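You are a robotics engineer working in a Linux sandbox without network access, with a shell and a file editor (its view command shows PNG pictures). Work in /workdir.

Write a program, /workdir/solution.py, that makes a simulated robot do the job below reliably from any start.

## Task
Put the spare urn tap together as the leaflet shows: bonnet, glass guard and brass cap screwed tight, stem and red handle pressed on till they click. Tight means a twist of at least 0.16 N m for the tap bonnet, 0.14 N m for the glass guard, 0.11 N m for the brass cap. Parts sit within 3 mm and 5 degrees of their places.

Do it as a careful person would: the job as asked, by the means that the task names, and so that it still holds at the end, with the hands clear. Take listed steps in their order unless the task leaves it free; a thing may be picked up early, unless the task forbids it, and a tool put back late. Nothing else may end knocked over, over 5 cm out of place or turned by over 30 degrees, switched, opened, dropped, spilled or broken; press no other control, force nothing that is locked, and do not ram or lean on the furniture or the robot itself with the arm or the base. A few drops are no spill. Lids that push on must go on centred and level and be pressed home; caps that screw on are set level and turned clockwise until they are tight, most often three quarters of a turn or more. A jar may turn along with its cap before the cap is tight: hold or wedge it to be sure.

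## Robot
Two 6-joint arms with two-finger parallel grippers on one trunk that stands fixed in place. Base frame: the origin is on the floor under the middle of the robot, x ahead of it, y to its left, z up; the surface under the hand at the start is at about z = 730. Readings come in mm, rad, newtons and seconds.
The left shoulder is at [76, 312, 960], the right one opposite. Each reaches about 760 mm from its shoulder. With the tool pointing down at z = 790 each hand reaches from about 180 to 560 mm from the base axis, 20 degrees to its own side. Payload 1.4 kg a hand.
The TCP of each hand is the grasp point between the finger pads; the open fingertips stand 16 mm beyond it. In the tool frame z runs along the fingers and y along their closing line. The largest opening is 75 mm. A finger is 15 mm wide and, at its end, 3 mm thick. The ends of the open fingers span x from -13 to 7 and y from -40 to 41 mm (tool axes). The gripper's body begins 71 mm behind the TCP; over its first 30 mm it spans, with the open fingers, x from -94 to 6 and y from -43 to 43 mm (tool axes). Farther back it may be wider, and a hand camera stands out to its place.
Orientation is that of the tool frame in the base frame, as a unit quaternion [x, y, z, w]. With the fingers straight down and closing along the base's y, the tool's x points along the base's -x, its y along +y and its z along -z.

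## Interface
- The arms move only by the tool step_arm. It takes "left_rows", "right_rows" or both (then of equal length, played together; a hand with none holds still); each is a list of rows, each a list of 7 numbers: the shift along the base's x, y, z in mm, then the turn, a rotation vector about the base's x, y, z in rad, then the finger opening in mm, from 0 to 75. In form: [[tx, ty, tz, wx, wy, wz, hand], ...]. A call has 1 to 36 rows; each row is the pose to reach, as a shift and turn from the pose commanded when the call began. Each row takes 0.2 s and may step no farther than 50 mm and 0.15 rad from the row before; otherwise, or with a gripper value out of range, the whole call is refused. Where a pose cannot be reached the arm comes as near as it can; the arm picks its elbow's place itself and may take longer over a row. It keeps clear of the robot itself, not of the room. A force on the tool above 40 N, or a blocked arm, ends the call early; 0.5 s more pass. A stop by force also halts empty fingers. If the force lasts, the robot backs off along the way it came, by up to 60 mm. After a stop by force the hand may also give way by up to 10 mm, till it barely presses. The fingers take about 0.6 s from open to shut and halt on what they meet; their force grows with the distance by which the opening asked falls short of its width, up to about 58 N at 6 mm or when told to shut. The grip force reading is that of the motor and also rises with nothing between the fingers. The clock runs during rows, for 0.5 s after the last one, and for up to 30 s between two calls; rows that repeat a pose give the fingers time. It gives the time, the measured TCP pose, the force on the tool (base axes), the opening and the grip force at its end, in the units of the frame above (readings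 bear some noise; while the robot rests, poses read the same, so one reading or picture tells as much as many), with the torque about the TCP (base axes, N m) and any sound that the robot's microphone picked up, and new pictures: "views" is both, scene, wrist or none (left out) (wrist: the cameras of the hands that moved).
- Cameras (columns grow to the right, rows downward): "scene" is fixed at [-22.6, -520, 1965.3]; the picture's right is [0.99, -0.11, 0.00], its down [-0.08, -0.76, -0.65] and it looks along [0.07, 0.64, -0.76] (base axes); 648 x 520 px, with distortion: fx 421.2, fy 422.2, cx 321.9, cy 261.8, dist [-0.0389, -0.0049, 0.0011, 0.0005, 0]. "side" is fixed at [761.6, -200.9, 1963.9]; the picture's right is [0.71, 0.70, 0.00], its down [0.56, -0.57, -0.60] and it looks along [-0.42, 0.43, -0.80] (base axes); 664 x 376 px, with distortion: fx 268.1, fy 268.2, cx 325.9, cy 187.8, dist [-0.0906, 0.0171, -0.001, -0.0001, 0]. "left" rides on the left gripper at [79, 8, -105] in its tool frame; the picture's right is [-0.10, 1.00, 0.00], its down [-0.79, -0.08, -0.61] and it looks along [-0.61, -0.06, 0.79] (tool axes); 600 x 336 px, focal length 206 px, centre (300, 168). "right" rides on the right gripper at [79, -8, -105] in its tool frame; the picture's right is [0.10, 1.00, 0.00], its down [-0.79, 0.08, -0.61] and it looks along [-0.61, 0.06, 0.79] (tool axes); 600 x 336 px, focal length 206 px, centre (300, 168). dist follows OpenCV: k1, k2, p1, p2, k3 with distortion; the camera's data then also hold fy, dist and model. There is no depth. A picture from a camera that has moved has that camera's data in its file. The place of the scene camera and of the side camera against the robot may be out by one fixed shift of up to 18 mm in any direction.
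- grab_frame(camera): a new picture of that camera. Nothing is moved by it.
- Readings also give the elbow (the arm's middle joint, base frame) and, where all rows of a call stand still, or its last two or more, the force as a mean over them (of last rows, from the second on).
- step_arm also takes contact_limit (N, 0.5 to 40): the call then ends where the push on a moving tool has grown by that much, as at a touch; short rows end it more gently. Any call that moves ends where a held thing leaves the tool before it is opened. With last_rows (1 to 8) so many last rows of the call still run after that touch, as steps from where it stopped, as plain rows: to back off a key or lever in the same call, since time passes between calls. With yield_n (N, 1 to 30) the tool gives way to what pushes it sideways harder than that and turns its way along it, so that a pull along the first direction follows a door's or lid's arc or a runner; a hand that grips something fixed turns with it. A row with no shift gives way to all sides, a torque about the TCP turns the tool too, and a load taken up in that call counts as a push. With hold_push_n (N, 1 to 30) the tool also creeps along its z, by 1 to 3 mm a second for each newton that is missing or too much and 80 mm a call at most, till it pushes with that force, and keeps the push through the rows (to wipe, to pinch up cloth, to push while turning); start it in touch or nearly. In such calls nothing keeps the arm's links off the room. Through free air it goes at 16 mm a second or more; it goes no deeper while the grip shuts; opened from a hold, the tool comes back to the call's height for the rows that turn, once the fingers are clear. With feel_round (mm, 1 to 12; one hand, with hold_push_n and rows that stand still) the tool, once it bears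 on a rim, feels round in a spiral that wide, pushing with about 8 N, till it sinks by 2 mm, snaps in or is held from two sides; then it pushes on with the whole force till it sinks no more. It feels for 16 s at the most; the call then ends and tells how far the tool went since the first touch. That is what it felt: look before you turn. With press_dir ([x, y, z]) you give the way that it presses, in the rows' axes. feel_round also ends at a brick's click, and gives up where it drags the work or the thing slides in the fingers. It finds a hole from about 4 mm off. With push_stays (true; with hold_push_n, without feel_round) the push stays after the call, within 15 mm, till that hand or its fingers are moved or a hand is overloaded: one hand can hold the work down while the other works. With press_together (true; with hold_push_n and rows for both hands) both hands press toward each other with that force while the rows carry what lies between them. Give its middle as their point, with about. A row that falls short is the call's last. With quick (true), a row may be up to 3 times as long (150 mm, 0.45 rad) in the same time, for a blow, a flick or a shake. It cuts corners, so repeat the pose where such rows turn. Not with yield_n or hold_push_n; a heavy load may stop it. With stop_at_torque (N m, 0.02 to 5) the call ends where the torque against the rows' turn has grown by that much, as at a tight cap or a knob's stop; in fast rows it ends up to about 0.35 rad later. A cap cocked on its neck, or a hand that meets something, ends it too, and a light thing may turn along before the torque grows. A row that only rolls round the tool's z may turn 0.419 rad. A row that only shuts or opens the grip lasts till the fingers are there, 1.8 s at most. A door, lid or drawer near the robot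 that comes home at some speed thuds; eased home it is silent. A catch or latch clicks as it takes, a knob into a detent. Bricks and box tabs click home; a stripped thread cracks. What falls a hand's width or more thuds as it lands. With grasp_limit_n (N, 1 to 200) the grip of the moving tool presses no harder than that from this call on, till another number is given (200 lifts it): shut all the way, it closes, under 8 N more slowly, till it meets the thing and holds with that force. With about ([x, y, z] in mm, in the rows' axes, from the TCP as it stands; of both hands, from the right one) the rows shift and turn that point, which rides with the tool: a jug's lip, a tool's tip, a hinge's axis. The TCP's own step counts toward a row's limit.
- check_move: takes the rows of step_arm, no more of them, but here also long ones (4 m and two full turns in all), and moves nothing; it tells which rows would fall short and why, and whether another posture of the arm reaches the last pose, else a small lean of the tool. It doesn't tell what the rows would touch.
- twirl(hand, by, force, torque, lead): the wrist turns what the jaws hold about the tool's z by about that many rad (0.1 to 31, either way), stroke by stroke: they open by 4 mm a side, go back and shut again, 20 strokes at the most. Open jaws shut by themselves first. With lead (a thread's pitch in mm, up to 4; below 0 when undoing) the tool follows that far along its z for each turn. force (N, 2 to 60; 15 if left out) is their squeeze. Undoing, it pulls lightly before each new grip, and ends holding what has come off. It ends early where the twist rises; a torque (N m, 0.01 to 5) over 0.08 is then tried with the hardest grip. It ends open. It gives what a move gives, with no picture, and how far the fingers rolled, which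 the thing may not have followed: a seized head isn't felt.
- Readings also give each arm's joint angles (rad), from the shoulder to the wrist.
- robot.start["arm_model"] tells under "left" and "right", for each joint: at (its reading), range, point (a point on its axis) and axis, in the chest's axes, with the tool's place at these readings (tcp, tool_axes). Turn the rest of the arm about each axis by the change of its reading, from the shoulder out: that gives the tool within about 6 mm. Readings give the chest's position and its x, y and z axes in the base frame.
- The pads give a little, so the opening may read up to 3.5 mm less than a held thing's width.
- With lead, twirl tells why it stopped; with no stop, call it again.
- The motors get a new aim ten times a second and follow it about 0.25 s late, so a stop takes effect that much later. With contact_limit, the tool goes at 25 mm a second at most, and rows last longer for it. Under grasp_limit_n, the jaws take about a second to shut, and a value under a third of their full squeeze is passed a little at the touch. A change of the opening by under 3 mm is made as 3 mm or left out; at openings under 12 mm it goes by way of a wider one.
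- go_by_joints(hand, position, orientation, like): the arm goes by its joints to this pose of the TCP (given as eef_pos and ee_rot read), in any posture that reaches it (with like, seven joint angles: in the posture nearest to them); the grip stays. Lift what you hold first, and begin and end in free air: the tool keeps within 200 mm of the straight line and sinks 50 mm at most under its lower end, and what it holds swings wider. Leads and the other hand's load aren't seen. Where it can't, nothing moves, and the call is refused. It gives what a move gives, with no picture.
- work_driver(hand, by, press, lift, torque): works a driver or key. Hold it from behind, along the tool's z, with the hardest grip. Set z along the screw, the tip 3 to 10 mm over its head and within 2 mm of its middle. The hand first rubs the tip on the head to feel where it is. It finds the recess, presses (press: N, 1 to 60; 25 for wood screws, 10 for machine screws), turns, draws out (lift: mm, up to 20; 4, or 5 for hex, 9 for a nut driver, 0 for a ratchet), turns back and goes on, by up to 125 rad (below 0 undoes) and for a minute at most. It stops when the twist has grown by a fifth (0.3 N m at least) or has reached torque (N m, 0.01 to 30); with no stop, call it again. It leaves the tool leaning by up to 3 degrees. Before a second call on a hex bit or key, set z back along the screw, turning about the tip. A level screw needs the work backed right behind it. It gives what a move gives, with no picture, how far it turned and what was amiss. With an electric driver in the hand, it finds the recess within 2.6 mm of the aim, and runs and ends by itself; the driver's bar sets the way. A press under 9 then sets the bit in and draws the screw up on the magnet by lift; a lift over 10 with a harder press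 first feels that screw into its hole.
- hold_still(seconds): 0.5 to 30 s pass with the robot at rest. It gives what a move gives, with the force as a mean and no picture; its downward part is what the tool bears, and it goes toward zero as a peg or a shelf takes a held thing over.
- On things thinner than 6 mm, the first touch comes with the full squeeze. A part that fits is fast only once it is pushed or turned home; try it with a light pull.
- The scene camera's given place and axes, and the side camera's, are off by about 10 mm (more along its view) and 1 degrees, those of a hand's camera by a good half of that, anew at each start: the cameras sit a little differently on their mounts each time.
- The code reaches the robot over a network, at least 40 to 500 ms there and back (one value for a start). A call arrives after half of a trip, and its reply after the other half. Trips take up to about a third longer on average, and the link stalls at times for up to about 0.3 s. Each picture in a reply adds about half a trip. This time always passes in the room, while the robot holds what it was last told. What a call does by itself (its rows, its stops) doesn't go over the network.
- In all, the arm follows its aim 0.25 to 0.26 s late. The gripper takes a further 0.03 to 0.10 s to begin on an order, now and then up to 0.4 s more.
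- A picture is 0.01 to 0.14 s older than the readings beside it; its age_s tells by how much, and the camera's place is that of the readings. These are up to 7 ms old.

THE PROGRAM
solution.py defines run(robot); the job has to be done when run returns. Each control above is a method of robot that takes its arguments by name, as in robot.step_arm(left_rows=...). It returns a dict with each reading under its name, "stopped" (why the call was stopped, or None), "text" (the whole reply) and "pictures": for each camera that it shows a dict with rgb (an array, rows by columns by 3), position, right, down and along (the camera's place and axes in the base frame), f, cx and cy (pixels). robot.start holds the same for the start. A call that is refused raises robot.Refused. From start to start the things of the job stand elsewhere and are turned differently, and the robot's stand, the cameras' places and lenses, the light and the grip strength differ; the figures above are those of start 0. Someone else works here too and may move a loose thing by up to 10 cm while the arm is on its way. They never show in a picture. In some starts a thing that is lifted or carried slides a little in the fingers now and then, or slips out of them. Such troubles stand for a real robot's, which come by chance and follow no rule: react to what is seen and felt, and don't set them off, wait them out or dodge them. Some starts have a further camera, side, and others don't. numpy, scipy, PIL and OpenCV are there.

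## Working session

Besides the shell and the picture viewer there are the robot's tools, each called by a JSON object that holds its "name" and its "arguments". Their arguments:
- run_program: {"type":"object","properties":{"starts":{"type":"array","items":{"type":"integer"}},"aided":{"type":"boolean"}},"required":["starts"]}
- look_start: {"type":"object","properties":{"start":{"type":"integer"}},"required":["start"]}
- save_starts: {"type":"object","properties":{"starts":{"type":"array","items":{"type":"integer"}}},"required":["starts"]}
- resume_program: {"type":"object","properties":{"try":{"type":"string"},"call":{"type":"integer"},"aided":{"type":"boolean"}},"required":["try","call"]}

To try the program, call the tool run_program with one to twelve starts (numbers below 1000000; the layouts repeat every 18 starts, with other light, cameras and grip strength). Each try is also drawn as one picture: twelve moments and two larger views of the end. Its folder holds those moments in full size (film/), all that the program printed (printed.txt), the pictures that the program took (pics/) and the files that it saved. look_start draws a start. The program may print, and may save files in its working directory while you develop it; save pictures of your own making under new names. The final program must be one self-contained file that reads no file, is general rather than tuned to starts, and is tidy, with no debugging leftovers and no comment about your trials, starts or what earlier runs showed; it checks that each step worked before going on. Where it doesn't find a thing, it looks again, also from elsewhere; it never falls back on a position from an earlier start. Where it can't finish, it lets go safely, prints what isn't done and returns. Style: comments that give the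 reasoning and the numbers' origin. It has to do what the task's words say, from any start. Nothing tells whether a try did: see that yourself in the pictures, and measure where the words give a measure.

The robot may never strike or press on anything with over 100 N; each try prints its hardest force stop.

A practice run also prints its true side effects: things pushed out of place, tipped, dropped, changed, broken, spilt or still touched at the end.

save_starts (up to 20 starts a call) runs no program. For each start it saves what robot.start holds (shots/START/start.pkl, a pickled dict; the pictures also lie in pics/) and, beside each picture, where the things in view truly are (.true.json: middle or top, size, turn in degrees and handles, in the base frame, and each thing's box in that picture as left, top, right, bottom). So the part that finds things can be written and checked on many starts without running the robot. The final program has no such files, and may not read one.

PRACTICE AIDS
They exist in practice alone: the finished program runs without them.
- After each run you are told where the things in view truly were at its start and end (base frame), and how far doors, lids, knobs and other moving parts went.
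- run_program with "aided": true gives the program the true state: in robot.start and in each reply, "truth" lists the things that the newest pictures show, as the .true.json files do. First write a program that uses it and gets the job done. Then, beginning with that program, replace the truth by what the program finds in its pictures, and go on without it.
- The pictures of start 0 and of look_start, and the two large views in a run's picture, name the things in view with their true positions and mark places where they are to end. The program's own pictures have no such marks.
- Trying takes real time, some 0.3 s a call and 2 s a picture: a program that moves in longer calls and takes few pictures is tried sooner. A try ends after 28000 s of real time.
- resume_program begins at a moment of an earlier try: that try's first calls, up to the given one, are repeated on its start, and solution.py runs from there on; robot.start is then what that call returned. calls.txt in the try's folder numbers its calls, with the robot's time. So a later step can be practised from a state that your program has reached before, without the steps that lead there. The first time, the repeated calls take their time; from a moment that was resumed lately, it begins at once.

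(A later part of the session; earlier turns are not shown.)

```bash
cd /workdir && ls -la . src exp && wc -l src/*.py
```

```text
.:
total 152
drwxr-xr-x 10 agent agent  4096 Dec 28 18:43 .
drwxr-xr-x 22 root  root   4096 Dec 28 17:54 ..
drwxr-xr-x  2 agent agent  4096 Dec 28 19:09 __pycache__
-rwxr-xr-x  1 agent agent   336 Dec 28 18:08 build.sh
drwxr-xr-x  2 agent agent  4096 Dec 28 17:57 cal
-rw-r--r--  1 agent agent  3694 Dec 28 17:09 dev.py
drwxr-xr-x  2 agent agent  4096 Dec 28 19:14 exp
-rw-r--r--  1 agent agent   807 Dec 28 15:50 mont.py
drwxr-xr-x  2 agent agent  4096 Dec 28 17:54 pics
drwxr-xr-x 43 agent agent  4096 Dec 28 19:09 runs
drwxr-xr-x 20 agent agent  4096 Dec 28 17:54 shots
-rw-r--r--  1 agent agent 84300 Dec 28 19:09 solution.py
drwxr-xr-x  2 agent agent  4096 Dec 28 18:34 src
drwxr-xr-x  3 agent agent  4096 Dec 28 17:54 start0
-rw-r--r--  1 agent agent   341 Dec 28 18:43 sub.py
-rw-r--r--  1 agent agent  1186 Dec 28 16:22 tools.py

exp:
total 108
drwxr-xr-x  2 agent agent 4096 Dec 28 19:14 .
drwxr-xr-x 10 agent agent 4096 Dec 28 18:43 ..
-rw-r--r--  1 agent agent  842 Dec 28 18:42 brief.py
-rw-r--r--  1 agent agent 1787 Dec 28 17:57 cams_all.py
-rw-r--r--  1 agent agent 6336 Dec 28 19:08 devlib.py
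-rw-r--r--  1 agent agent 1096 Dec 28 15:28 e1.py
-rw-r--r--  1 agent agent 2118 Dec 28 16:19 e2.py
-rw-r--r--  1 agent agent  890 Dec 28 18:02 e3.py
-rw-r--r--  1 agent agent   87 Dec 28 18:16 e4.py
-rw-r--r--  1 agent agent 1669 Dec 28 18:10 e5.py
-rw-r--r--  1 agent agent 1644 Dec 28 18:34 e6.py
-rw-r--r--  1 agent agent 1203 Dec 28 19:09 e7.py
-rw-r--r--  1 agent agent 2068 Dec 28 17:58 errmodel.py
-rw-r--r--  1 agent agent 2049 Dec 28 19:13 learn2.py
-rw-r--r--  1 agent agent  848 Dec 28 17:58 learn_board.py
-rw-r--r--  1 agent agent 2294 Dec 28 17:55 learn_fingers.py
-rw-r--r--  1 agent agent 3444 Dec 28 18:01 learn_parts.py
-rw-r--r--  1 agent agent 2867 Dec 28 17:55 learn_stand.py
-rw-r--r--  1 agent agent 3775 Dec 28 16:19 lib0.py
-rw-r--r--  1 agent agent 2176 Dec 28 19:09 offline.py
-rw-r--r--  1 agent agent  714 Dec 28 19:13 pairs.py
-rw-r--r--  1 agent agent 1288 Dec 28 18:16 survey0.py
-rw-r--r--  1 agent agent  789 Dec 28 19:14 t_close.py
-rw-r--r--  1 agent agent  875 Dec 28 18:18 t_detect.py
-rw-r--r--  1 agent agent 1410 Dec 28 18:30 t_plan.py
-rw-r--r--  1 agent agent  597 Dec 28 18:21 t_show.py

src:
total 112
drwxr-xr-x  2 agent agent  4096 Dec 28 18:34 .
drwxr-xr-x 10 agent agent  4096 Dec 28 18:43 ..
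-rw-r--r--  1 agent agent  6568 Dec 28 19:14 a_geom.py
-rw-r--r--  1 agent agent  4654 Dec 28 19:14 b_shapes.py
-rw-r--r--  1 agent agent 16274 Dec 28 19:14 c_vision.py
-rw-r--r--  1 agent agent  4949 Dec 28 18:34 d_kinematics.py
-rw-r--r--  1 agent agent  4870 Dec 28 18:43 e_world.py
-rw-r--r--  1 agent agent  9820 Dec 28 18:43 f_arm.py
-rw-r--r--  1 agent agent 13295 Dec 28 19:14 g_bench.py
-rw-r--r--  1 agent agent  9615 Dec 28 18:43 h_plan.py
-rw-r--r--  1 agent agent  4600 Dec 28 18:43 i_find.py
-rw-r--r--  1 agent agent  5809 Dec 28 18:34 j_handle.py
  175 src/a_geom.py
   95 src/b_shapes.py
  301 src/c_vision.py
   86 src/d_kinematics.py
  112 src/e_world.py
  209 src/f_arm.py
  254 src/g_bench.py
  185 src/h_plan.py
  102 src/i_find.py
  142 src/j_handle.py
 1661 total
```

```bash
cd /workdir && cat src/a_geom.py src/b_shapes.py
```

```text
import os

os.environ.setdefault("OMP_NUM_THREADS", "1")  # the arrays are small; threads only slow them

from copy import copy
from functools import cached_property, lru_cache
from itertools import product

import cv2
import numpy as np
from scipy.linalg import block_diag
from scipy.spatial import ConvexHull
from scipy.spatial.transform import Rotation

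# ----------------------------------------------------------------------------------------------
# Geometry. Lengths are in mm. A pose is a 4x4 matrix; a twist is a shift and a rotation vector
# in base axes, about the origin of the pose that it moves.
# ----------------------------------------------------------------------------------------------
DEG = np.pi / 180
X, Y, Z = np.eye(3)
norm = np.linalg.norm


def unit(v):
    return v / max(norm(v), 1e-12)


def turn(vector):
    return cv2.Rodrigues(np.asarray(vector, float))[0]


def turn_of(matrix):
    return Rotation.from_matrix(matrix[:3, :3]).as_rotvec()


def angle(a, b):
    return np.arctan2(norm(np.cross(a, b)), np.dot(a, b))


def wrap(a, period=2 * np.pi):
    return (a + period / 2) % period - period / 2


def heading(v):
    return np.arctan2(v[1], v[0])


def swing(a, b):
    """The shortest rotation that takes direction a to direction b."""
    axis = np.cross(a, b)
    if norm(axis) < 1e-9:
        axis = np.cross(a, X if abs(a[0]) < 0.9 else Y)
    return turn(unit(axis) * angle(a, b))


def pose(place=(0, 0, 0), axes=np.eye(3)):
    T = np.eye(4)
    T[:3, :3], T[:3, 3] = axes, place
    return T


def inv(T):
    return pose(-T[:3, :3].T @ T[:3, 3], T[:3, :3].T)


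def carry(T, points):
    return np.asarray(points, float) @ T[:3, :3].T + T[:3, 3]


def moved(T, twist):
    return pose(T[:3, 3] + twist[:3], turn(twist[3:]) @ T[:3, :3])


def shifted(T, shift):
    return pose(T[:3, 3] + shift, T[:3, :3])


def turned_about(T, point, rotation):
    return pose(point + rotation @ (T[:3, 3] - point), rotation @ T[:3, :3])


def twist_to(A, B):
    """The twist that takes pose A to pose B."""
    return np.r_[B[:3, 3] - A[:3, 3], turn_of(B[:3, :3] @ A[:3, :3].T)]


def lever(offset):
    """Restates a twist about a point that lies at offset from its present one."""
    M = np.eye(6)
    M[:3, 3:] = np.cross(np.eye(3), offset).T
    return M


def spread(shift, rotation, axes=np.eye(3)):
    """Six twists, as columns: one standard deviation (mm, degrees) along and about the axes."""
    return np.kron(np.eye(2), axes) * np.r_[np.ones(3) * shift, np.ones(3) * rotation * DEG]


def box(xs, ys, zs):
    return np.array([(x, y, z) for x in xs for y in ys for z in zs], float)


def lathe(profile, at=(0, 0), sides=28):
    """Corners of a convex turned solid, from (height, radius) pairs."""
    a = np.arange(sides) * 2 * np.pi / sides
    grow = 2 / (1 + np.cos(np.pi / sides))  # the polygon straddles the circle
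    return np.vstack([np.c_[at[0] + r * grow * np.cos(a), at[1] + r * grow * np.sin(a), 0 * a + z]
                      for z, r in profile])


class Shape:
    """A thing's form as a union of convex solids, each given as (material, corners).

    mouths are the rims of holes in its ends, as (z, radius)."""

    def __init__(self, solids, mouths=()):
        self.solids, self.mouths = solids, mouths
        self.materials = sorted({material for material, _ in solids})
        self.corners = np.vstack([corners for _, corners in solids])
        self.radius = norm(self.corners, axis=1).max()
        planes, ends, faces, kinds, owners = [], [], [], [], []
        for number, (material, corners) in enumerate(solids):
            hull = ConvexHull(corners)
            planes.append(np.unique(hull.equations.round(5), axis=0))
            for k in range(3):
                first, second = hull.equations[:, :3], hull.equations[hull.neighbors[:, k], :3]
                real = (hull.neighbors[:, k] > np.arange(len(first))) & (
                    (first * second).sum(1) < 1 - 1e-7)
                ends.append(corners[np.delete(hull.simplices, k, axis=1)[real]])
                faces.append(np.stack([first[real], second[real]], 1))
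                kinds += [self.materials.index(material)] * real.sum()
                owners += [number] * real.sum()
        self.planes = np.vstack(planes).astype(np.float32)
        self.first_plane = np.cumsum([0] + [len(p) for p in planes[:-1]])
        faces = np.vstack(faces)
        sharp = (faces[:, 0] * faces[:, 1]).sum(1) < np.cos(55 * DEG)
        for z, radius in mouths:
            ring = lathe([(z, radius)])
            ends.append(np.stack([ring, np.roll(ring, 1, 0)], 1))
            faces = np.vstack([faces, np.tile(np.sign(z) * Z, (len(ring), 2, 1))])
            sharp = np.r_[sharp, np.ones(len(ring), bool)]
            kinds += kinds[-1:] * len(ring)
            owners += [owners[-1] + 1] * len(ring)
        self.ends, self.faces, self.sharp = np.vstack(ends), faces, sharp
        self.kinds, self.owners = np.array(kinds), np.array(owners)

    def first_hit(self, eye, points):
        """How far along the way from the eye to each point the shape is met (1: at the point)."""
        gap = -(self.planes[:, :3] @ eye.astype(np.float32) + self.planes[:, 3])
        rate = self.planes[:, :3] @ (points - eye).astype(np.float32).T
        reach = gap[:, None] / np.where(rate == 0, np.float32(1e-9), rate)
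        enter = np.maximum.reduceat(np.where(rate < 0, reach, 0), self.first_plane)
        leave = np.minimum.reduceat(np.where(rate < 0, np.inf, reach), self.first_plane)
        return np.where(enter < leave, enter, np.inf).min(0)

    def distance(self, points):
        """A lower bound of each point's distance from the shape; negative inside it."""
        height = self.planes[:, :3] @ points.astype(np.float32).T + self.planes[:, 3:]
        return np.maximum.reduceat(height, self.first_plane).min(0)

    @cached_property
    def hull(self):
        return self.corners[ConvexHull(self.corners).vertices]

    @cached_property
    def skin(self):
        """Points on the shape's surface, about 4 mm apart."""
        points = []
        for _, corners in self.solids:
            for a, b, c in corners[ConvexHull(corners).simplices]:
                steps = int(max(norm(b - a), norm(c - a), norm(c - b)) / 3) + 2
                u, v = np.mgrid[0:1:steps * 1j, 0:1:steps * 1j].reshape(2, -1, 1)
                points.append((a + u * (b - a) + v * (c - a))[(u + v)[:, 0] < 1.001])
        points = np.vstack(points)
        return points[np.unique((points / 4).round(), axis=0, return_index=True)[1]]
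# ----------------------------------------------------------------------------------------------
# The shapes of the gripper and of the things of the job, measured in hand camera pictures
# ----------------------------------------------------------------------------------------------
TABLE = 730.0

# Sections of a finger, tip first: z, front x, back x, and the y beyond half the opening of its
# front inner, front outer and back edge.
FINGER = [(16, 4.4, -5.9, 0.1, 2.7, 0.1), (11, 4.6, -11.4, 0.3, 3.6, 0.0),
          (-11.2, 5.3, -30.6, 0.9, 7.0, 0.8), (-22, 5.6, -40.2, 2.0, 11.1, 1.5),
          (-40, 6.2, -55.6, 4.0, 18.0, 2.4), (-53.6, 6.7, -78, 5.5, 23.0, 3.8),
          (-62.3, 6.9, -92, 6.0, 23.1, 6.0)]


def finger_solids(opening):
    solids = []
    for side in (1, -1):
        sections = [np.array([(x, side * (opening / 2 + y), z) for x, y in
                              ((front, inner), (front, outer), (back, rear), (back, rear + 1.2))])
                    for z, front, back, inner, outer, rear in FINGER]
        solids += [("finger", np.vstack(pair)) for pair in zip(sections, sections[1:])]
    carriage = box((-10, 6.5), (opening / 2 - 34.5, opening / 2 + 22), (-69.3, -63.6))
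    return solids + [("finger", carriage)]


PALM = ("finger", box((-94, 10), (-62, 62), (-101, -69)))


@lru_cache(maxsize=32)
def gripper(opening):
    """What a hand's own camera sees of it."""
    return Shape(finger_solids(opening) + [PALM])


@lru_cache(maxsize=32)
def bulk(opening):
    """All of a hand that could touch something: fingers, body, wrist motors and camera. What is
    far from the fingertips is some 8 mm oversize, as its place is less sure."""
    return Shape(finger_solids(opening) + [
        ("finger", box((-102, 14), (-52, 52), (-108, -58))),
        ("finger", box((-12, 12), (-opening / 2 - 28, opening / 2 + 28), (-100, -58))),
        ("finger", lathe([(-215, 44), (-101, 44)], (-44, 0), sides=8)),
        ("finger", box((0, 79), (-14, 14), (-125, -95))),
        ("finger", box((57, 101), (-30, 30), (-130, -92)))])


def along_y(corners, height):
    return corners[:, [0, 2, 1]] + height * Z


# The stand's origin is on the table under the middle of its plate; its wall is toward +y.
TAP_NECK = np.array([0, -34.9, 85.7])
GLASS_NECK = np.array([0, 19.2, 89.8])
STAND = Shape([
    ("green", box((-69.8, 69.8), (-60.7, 60.7), (0.2, 12.7))),
    ("green", box((-29.4, 29.4), (45.6, 52.6), (12, 77))),
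    ("brass", along_y(lathe([(38.2, 13.5), (60, 13.5)], sides=16), 55.7)),
    ("chrome", along_y(lathe([(-35, 8.7), (67.1, 8.7)], sides=16), 55.7)),
    ("chrome", lathe([(47.7, 13.6), (74.4, 13.6)], TAP_NECK)),
    ("chrome", lathe([(73, 12.7), (85.6, 12.7)], TAP_NECK)),
    ("chrome", lathe([(69.4, 15.2), (79.4, 15.2)], GLASS_NECK)),
    ("chrome", lathe([(78, 11.4), (89.7, 11.4)], GLASS_NECK))])
BOARD_TOP = 8.0
BOARD = ("blue", box((-99.8, 99.8), (-79.8, 79.8), (0.2, BOARD_TOP - 0.2)))
TUBE_CUP = np.array([-45, -40, BOARD_TOP])


def peg(x, y, radius, top):
    return "blue", lathe([(BOARD_TOP - 1, radius), (top, radius)], (x, y), sides=12)


BOARDS = [Shape([BOARD, peg(-55, 40, 9, 20), peg(0, -5, 3.7, 14), peg(55, 40, 3.7, 14)]),
          Shape([BOARD, peg(*TUBE_CUP[:2], 10.5, 28)])]


def rounded(x, y, low, high, r):
    ball = [r * unit(np.array(way)) for way in product((-1, 0, 1), repeat=3) if any(way)]
    return (box((r - x, x - r), (r - y, y - r), (low + r, high - r))[:, None] + ball).reshape(-1, 3)


# Each part's origin is at its middle, and its z points up once it is fitted.
PARTS = {
    "seat": Shape([("white", lathe([(-14.1, 6.2), (-9.7, 10.5), (14.1, 10.5)]))], [(14.1, 4.3)]),
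    "stem": Shape([("black", lathe([(-28.1, 3.8), (28.1, 3.8)], sides=16)),
                   ("black", lathe([(-10.9, 7.65), (-7.6, 7.65)]))]),
    "spring": Shape([("chrome", lathe([(-7.9, 6.5), (7.9, 6.5)]))]),
    "bonnet": Shape([("black", lathe([(-19.9, 17.6), (-0.5, 17.6), (4.8, 12.8)])),
                     ("black", lathe([(4, 12.55), (17.7, 11.8), (19.9, 10)]))],
                    [(19.9, 4.5), (-19.9, 13.5)]),
    "handle": Shape([("red", lathe([(-27.9, 7.75), (-11, 7.75)])),
                     ("red", rounded(8.7, 4.8, -11.3, 27.9, 3.5))], [(-27.9, 4.2)]),
    "bush": Shape([("orange", lathe([(-6.8, 9.6), (6.8, 9.8)]))], [(6.8, 7), (-6.8, 4.5)]),
    "tube": Shape([("glass", lathe([(-45, 6.5), (45, 6.5)]))]),
    "guard": Shape([("chrome", lathe([(-48.3, 15.5), (-34.5, 15.5), (-31, 12.5)])),
                    ("chrome", lathe([(-32, 12.5), (38, 12.5), (48.3, 12)]))]),
    "cap": Shape([("brass", lathe([(-8, 15.7), (5.8, 15.7), (8, 14.7)]))], [(-8, 12.5)])}
```

```bash
cd /workdir && cat src/c_vision.py
```

```text
# ----------------------------------------------------------------------------------------------
# Pictures, and the fitting of known shapes to the edges in them
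# ----------------------------------------------------------------------------------------------
def ramp(value, low, high):
    return np.clip((value - low) / (high - low), 0, 1)


def sample(image, uv):
    uv = uv.astype(np.float32)
    return cv2.remap(image, uv[..., 0], uv[..., 1], cv2.INTER_LINEAR,
                     borderMode=cv2.BORDER_REPLICATE)


class View:
    """One picture of a hand's camera, with the pose that it was taken from."""

    def __init__(self, picture, T):
        self.T, self.f = T, picture["f"]
        self.centre = np.array([picture["cx"], picture["cy"]]) - 0.5
        rgb = np.asarray(picture["rgb"], np.float32)
        self.size = np.array(rgb.shape[1::-1])
        self.image = cv2.GaussianBlur(rgb, (0, 0), 0.6) / self.grey_of(rgb)
        self.screens = []  # (shape, pose) of what may hide things in this picture
        self.maps = {}

    @staticmethod
    def grey_of(rgb):
        """The colour of the grey table, which shows this camera's cast and brightness."""
        pixels = cv2.blur(rgb, (5, 5))[2::4, 2::4].reshape(-1, 3) + 1
        pixels = pixels[pixels.max(1) < 1.45 * pixels.min(1)]
        light = pixels.sum(1)
        bright = pixels[light >= np.percentile(light, 60)]
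        return np.median(bright, 0).astype(np.float32)

    def project(self, points):
        local = (points - self.T[:3, 3]) @ self.T[:3, :3]
        return self.centre + self.f * local[..., :2] / np.maximum(local[..., 2:], 1)

    def ray(self, uv):
        flat = (np.asarray(uv, float) - self.centre) / self.f
        return np.concatenate([flat, np.ones_like(flat[..., :1])], -1) @ self.T[:3, :3].T

    def on_level(self, uv, z):
        ray = self.ray(uv)
        return self.T[:3, 3] + ray * (z - self.T[2, 3]) / np.minimum(ray[..., 2:], -1e-3)

    def within(self, uv, margin):
        return ((uv >= margin) & (uv <= self.size - 1 - margin)).all(-1)

    def overlap(self, shape, T, other, place):
        """Whether two shapes' bounding balls meet as seen from here."""
        a, b = T[:3, 3] - self.T[:3, 3], place[:3, 3] - self.T[:3, 3]
        sines = np.array([shape.radius / norm(a), other.radius / norm(b)])
        return sines.max() > 0.95 or angle(a, b) < np.arcsin(sines).sum()

    def open_to(self, points, but=None):
        """Whether each point is in the picture and behind none of the screens."""
        eye = self.T[:3, 3]
        clear = self.within(self.project(points), 2) & ((points - eye) @ self.T[:3, 2] > 20)
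        for screen, place in self.screens:
            if clear.any() and screen is not but:
                back = inv(place)
                clear[clear] = screen.first_hit(carry(back, eye), carry(back, points[clear])) > 1
        return clear

    @cached_property
    def tones(self):
        """Per pixel: brightness (the lit table is 1), warmth log(r/b) and greenness."""
        r, g, b = cv2.split(cv2.GaussianBlur(self.image, (0, 0), 0.5) + 0.06)
        return (r + g + b) / 3 - 0.06, np.log(r / b), np.log(g * g / (r * b)) / 2

    @cached_property
    def on_board(self):
        """1 where a board lies behind the pixel."""
        mask = np.zeros(self.image.shape[:2], np.uint8)
        for shape, T in self.screens:
            if shape in BOARDS:
                corners = carry(T, shape.solids[0][1])
                if ((corners - self.T[:3, 3]) @ self.T[:3, 2]).min() > 10:
                    outline = cv2.convexHull((16 * self.project(corners)).astype(np.int32))
                    cv2.fillConvexPoly(mask, outline, 1, shift=4)
        return cv2.erode(mask, None, iterations=2).astype(np.float32)

    @cached_property
    def against_table(self):
        """Per pixel: how much brighter (as a share) and warmer it is than the table around."""
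        light, warm, green = self.tones
        table = (light > 0.4) & (abs(warm) < 0.15) & (abs(green) < 0.04) & (self.on_board == 0)
        table = cv2.erode(table.astype(np.float32), None, iterations=2)
        share = cv2.blur(table, (71, 71)) + 0.01
        level = (cv2.blur(table * light, (71, 71)) + 0.01) / share
        return light / level - 1, cv2.GaussianBlur(warm, (0, 0), 1) - cv2.blur(
            table * warm, (71, 71)) / share

    def likeness(self, material):
        """For each pixel, from 0 to 1, how well its colour suits the material."""
        if material not in self.maps:
            self.maps = dict(list(self.maps.items())[-3:])  # each takes a megabyte
            self.maps[material] = self.rate(material, *self.tones).astype(np.float32)
        return self.maps[material]

    def rate(self, material, light, warm, green):
        """The limits lie between the tones of each material and those of table and boards."""
        neutral = ramp(-abs(warm), -0.6, -0.3)
        if material == "blue":
            return ramp(-warm, 0.3, 0.6)
        if material == "green":
            return (ramp(-light, -1.0, -0.8) * ramp(-abs(warm), -0.4, -0.25)
                    * ramp(green, 0.018, 0.06))
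        if material == "finger":
            return ramp(-light, -0.7, -0.25) * neutral
        if material == "black":
            return ramp(-light, -0.6, -0.2) * neutral * ramp(-green, -0.07, -0.02)
        if material == "white":  # a little brighter and creamier than the table
            lift, tint = self.against_table
            return ramp(light, 0.3, 0.5) * ramp(-abs(warm), -0.4, -0.15) * np.maximum(
                self.on_board, ramp(tint + lift / 5, 0.015, 0.06))
        if material == "brass":
            return ramp(warm, 0.15, 0.7) * ramp(green, 0.0, 0.1)
        if material == "red":
            return ramp(warm, 0.1, 0.6) * ramp(-green, 0.02, 0.12)
        if material == "orange":
            return ramp(warm, 0.1, 0.7) * ramp(-green, -0.02, 0.04)
        if material == "glass":
            return (ramp(light, 0.45, 0.7) * ramp(green, 0.025, 0.07) * ramp(warm, -0.7, -0.4)
                    * ramp(-warm, -0.15, 0))
        # Chrome is less blue than a board, and bluer or more streaky than the table.
        steep = norm(np.dstack([cv2.Sobel(self.image, cv2.CV_32F, 1 - k, k, scale=1 / 8)
                                for k in (0, 1)]), axis=2)
        streaks = cv2.morphologyEx(steep, cv2.MORPH_CLOSE, np.ones((5, 5)))
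        streaks = ramp(cv2.erode(streaks, None, iterations=2), 0.015, 0.05)
        return ramp(warm, -0.7, -0.4) * ramp(-warm, -0.4, -0.2) * ramp(-abs(green), -0.1, -0.05) * (
            np.maximum.reduce([self.on_board, streaks, ramp(-self.against_table[1], 0.04, 0.11)]))


class Edges:
    """Points along those edges of a shape at pose T that a view can see."""

    def __init__(self, shape, T, view, most=260, creases=True):
        eye = carry(inv(T), view.T[:3, 3])
        front = np.einsum("ejk,ek->ej", shape.faces, eye - shape.ends[:, 0]) > 0
        rim = front[:, 0] != front[:, 1]
        ahead = (carry(inv(view.T) @ T, shape.ends)[..., 2] > 15).all(1)
        chosen = np.flatnonzero(ahead & (rim | (front[:, 0] & shape.sharp & creases)))
        ends = view.project(carry(T, shape.ends[chosen]))
        run = ends[:, 1] - ends[:, 0]
        length = norm(run, axis=1) + 1e-9
        total = np.cumsum(length)
        self.step = max(1.5, length.sum() / most)
        marks = np.arange(self.step / 2, length.sum() - 1e-6, self.step)
        k = np.searchsorted(total, marks)
        edge = chosen[k]
        back = ((total[k] - marks) / length[k])[:, None]
        points = shape.ends[edge, 1] * (1 - back) + shape.ends[edge, 0] * back
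        out = np.cross(shape.ends[edge, 1] - shape.ends[edge, 0], points - eye)
        out *= (np.sign((out * shape.faces[edge].sum(1)).sum(1) + 1e-9)
                / (norm(out, axis=1) + 1e-9))[:, None]
        hit = shape.first_hit(eye, points + 0.3 * out)
        depth = norm(points - eye, axis=1)
        outer = np.isinf(hit)
        # Where two solids merely abut, their end faces give no edge in the picture.
        buried = shape.distance(points + 0.2 * shape.faces[edge, 0] - 0.1 * shape.faces[edge, 1]
                                ) < 0
        buried |= shape.distance(points + 0.2 * shape.faces[edge, 1] - 0.1 * shape.faces[edge, 0]
                                 ) < 0
        keep = ((1 - hit) * depth < 1.5) & ~buried & (outer | creases)
        self.outline = (keep & outer).sum() * self.step
        world, out = carry(T, points), out @ T[:3, :3].T
        uv = view.project(world)
        keep &= view.within(uv, 3)
        for screen, place in view.screens:
            if screen is not shape and keep.any() and view.overlap(shape, T, screen, place):
                back = inv(place)
                for side in (-2.5, 2.5):  # pixels: an edge needs a little room on both sides
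                    beside = world[keep] + out[keep] * (side * depth[keep, None] / view.f)
                    keep[keep] = screen.first_hit(carry(back, view.T[:3, 3]),
                                                  carry(back, beside)) > 1
        self.points, self.uv, self.outer = world[keep], uv[keep], outer[keep]
        self.kinds, self.owners = shape.kinds[edge[keep]], shape.owners[edge[keep]]
        normal = out[keep] @ view.T[:3, :2]
        self.normals = normal / (norm(normal, axis=1, keepdims=True) + 1e-9)
        self.shape, self.view = shape, view

    def measure(self, reach):
        """Offset (px, outward) and strength (0 to 1) of the best picture edge near each point."""
        view, half = self.view, int(2 * reach) + 5
        offsets = np.arange(-half, half + 1) / 2
        line = self.uv[:, None] + offsets[:, None] * self.normals[:, None]
        along = self.normals[:, None, ::-1] * [1, -1]
        colour = sum(sample(view.image, line + s * along) for s in (-1, 0, 1)) / 3
        steep = norm(colour[:, 2:] - colour[:, :-2], axis=2)
        like = np.zeros(line.shape[:2])
        least = np.zeros((len(line), 1))
        for kind in np.unique(self.kinds):
            material, these = self.shape.materials[kind], self.kinds == kind
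            like[these] = sample(view.likeness(material), line[these])
            least[these] = 0.5 if material in ("chrome", "white", "glass") else 0.04
        inside, outside = like[:, :-8], like[:, 8:]
        before, mid, after = steep[:, 2:-4], steep[:, 3:-3], steep[:, 4:-2]
        suits = np.where(self.outer[:, None], least + (1 - least) * ramp(inside - outside, 0, 0.35),
                         0.6 * np.maximum(inside, outside))
        strength = suits * mid ** 2 / (mid ** 2 + 0.07 ** 2) * ((mid >= before) & (mid > after))
        merit = strength * mid ** 0.3 * np.exp(-0.5 * (offsets[4:-4] / (0.7 * reach)) ** 2)
        at = np.arange(len(line)), merit.argmax(1)
        bend = np.minimum(before[at] - 2 * mid[at] + after[at], -1e-9)
        return (offsets[4:-4][at[1]] + np.clip((before[at] - after[at]) / bend / 4, -0.3, 0.3),
                strength[at])

    def slopes(self, origin):
        """How each point's offset changes with a twist of the shape about origin."""
        view = self.view
        local = (self.points - view.T[:3, 3]) @ view.T[:3, :3]
        rate = np.c_[self.normals, -(self.normals * local[:, :2]).sum(1) / local[:, 2]]
        rate = (rate * view.f / local[:, 2:]) @ view.T[:3, :3].T
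        return np.c_[rate, np.cross(self.points - origin, rate)]


class Fit:
    """The pose of a shape that best explains the edges in some views.

    prior and doubt (columns of twists) say where it is expected. reaches are the distances in
    pixels over which edges are sought, round by round. The results are T; support, the share
    of the visible outline that lies on picture edges; seen, the visible share of the outline;
    and information, the inverse covariance that the pictures alone give."""

    def __init__(self, shape, views, prior, doubt, start=None, reaches=(5, 3, 2, 1.5, 1.5),
                 most=260):
        self.T = prior if start is None else start
        self.support, self.seen, self.good = 0.0, 0.0, False
        stiffness = np.linalg.inv(doubt @ doubt.T + np.diag([1e-4] * 3 + [1e-8] * 3))
        for reach in reaches:
            H, g, found, visible, whole = np.zeros((6, 6)), np.zeros(6), 0.0, 1e-9, 1e-9
            for view in views:
                edges = Edges(shape, self.T, view, most, creases=reach <= 3)
                whole += edges.outline
                if len(edges.uv) < 6:
                    continue
                offset, strength = edges.measure(reach)
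                J = edges.slopes(self.T[:3, 3])
                # Edge errors are about 0.4 px and hang together over some 6 px of outline.
                weight = strength * min(1, edges.step / 6) / 0.4 ** 2
                weight /= (1 + (offset / (0.6 * reach)) ** 2) ** 2
                H += J.T @ (J * weight[:, None])
                g += J.T @ (weight * offset)
                found += (strength * np.exp(-0.5 * offset ** 2))[edges.outer].sum() * edges.step
                visible += edges.outer.sum() * edges.step
            trust = min(1, (2 / reach) ** 2)
            step = np.linalg.solve(trust * H + stiffness,
                                   trust * g + stiffness @ twist_to(self.T, prior))
            self.T = moved(self.T, step)
            self.support, self.seen = found / visible, visible / whole
            self.information, self.pull = H, g - H @ step


def misfits(shape, poses, view):
    """How badly a shaded drawing of the shape at each pose matches the picture.

    Outlines alone hardly tell a part's two ends apart; holes, steps and chamfers do. The colour
    is taken to depend smoothly on the surface's direction, and is fitted for each pose."""
    outlines = [view.project(carry(T, shape.hull)) for T in poses]
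    low = np.maximum(np.vstack(outlines).min(0) - 6, 0).astype(int)
    high = np.minimum(np.vstack(outlines).max(0) + 7, view.size).astype(int)
    if (high - low).min() < 16:
        return np.ones(len(poses))
    width, height = high - low
    uv = np.mgrid[0:height:0.5, 0:width:0.5][::-1].reshape(2, -1).T + low - 0.25
    eye, rays = view.T[:3, 3], view.ray(uv)
    drawings = []
    for T in poses:
        origin, ways = carry(inv(T), eye), rays @ T[:3, :3]
        depth = shape.first_hit(origin, origin + ways)
        hit = np.isfinite(depth)
        points = origin + depth[hit, None] * ways[hit]
        normal = np.stack([shape.distance(points + 0.3 * way) - shape.distance(points - 0.3 * way)
                           for way in np.eye(3)], 1) / 0.6
        hole = sum((abs(points[:, 2:] - z) < 0.05) * (norm(points[:, :2], axis=1)[:, None] < radius)
                   for z, radius in shape.mouths) + 0 * points[:, :1]
        terms = np.zeros((len(uv), 13), np.float32)
        terms[hit] = np.c_[0 * hole + 1, (1 - hole) * np.c_[
            normal, normal * normal[:, [1, 2, 0]], normal ** 2], hole, hole * points[:, :2] / 5]
        drawings.append(np.dstack([cv2.GaussianBlur(term.reshape(height, 2, width, 2).mean((1, 3)),
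                                                    (0, 0), 0.9) for term in terms.T]))
    picture = view.image[low[1]:high[1], low[0]:high[0]]
    zone = np.max([drawing[..., 0] for drawing in drawings], axis=0) > 0.03
    behind = cv2.inpaint(np.clip(picture * 150, 0, 255).astype(np.uint8), zone.astype(np.uint8), 3,
                         cv2.INPAINT_NS) / 150
    rows, columns = np.nonzero(zone)
    near = norm(poses[0][:3, 3] - eye) - shape.radius / 2
    rays = view.ray(np.c_[columns, rows] + low)
    zone[zone] = view.open_to(eye + rays * near / norm(rays, axis=1)[:, None], shape)
    errors = []
    for drawing in drawings:
        terms, weight = drawing[zone], np.ones((zone.sum(), 1))
        colours = picture[zone] - (1 - terms[:, :1]) * behind[zone]
        for _ in range(3):  # highlights count for less
            shades = np.linalg.solve(terms.T @ (weight * terms) + 1e-3 * np.eye(13),
                                     terms.T @ (weight * colours))
            error = np.hypot(norm(terms @ shades - colours, axis=1), 0.03)
            weight = 0.03 / error[:, None]
        errors.append(error.sum() + 1)
    return np.array(errors)
```

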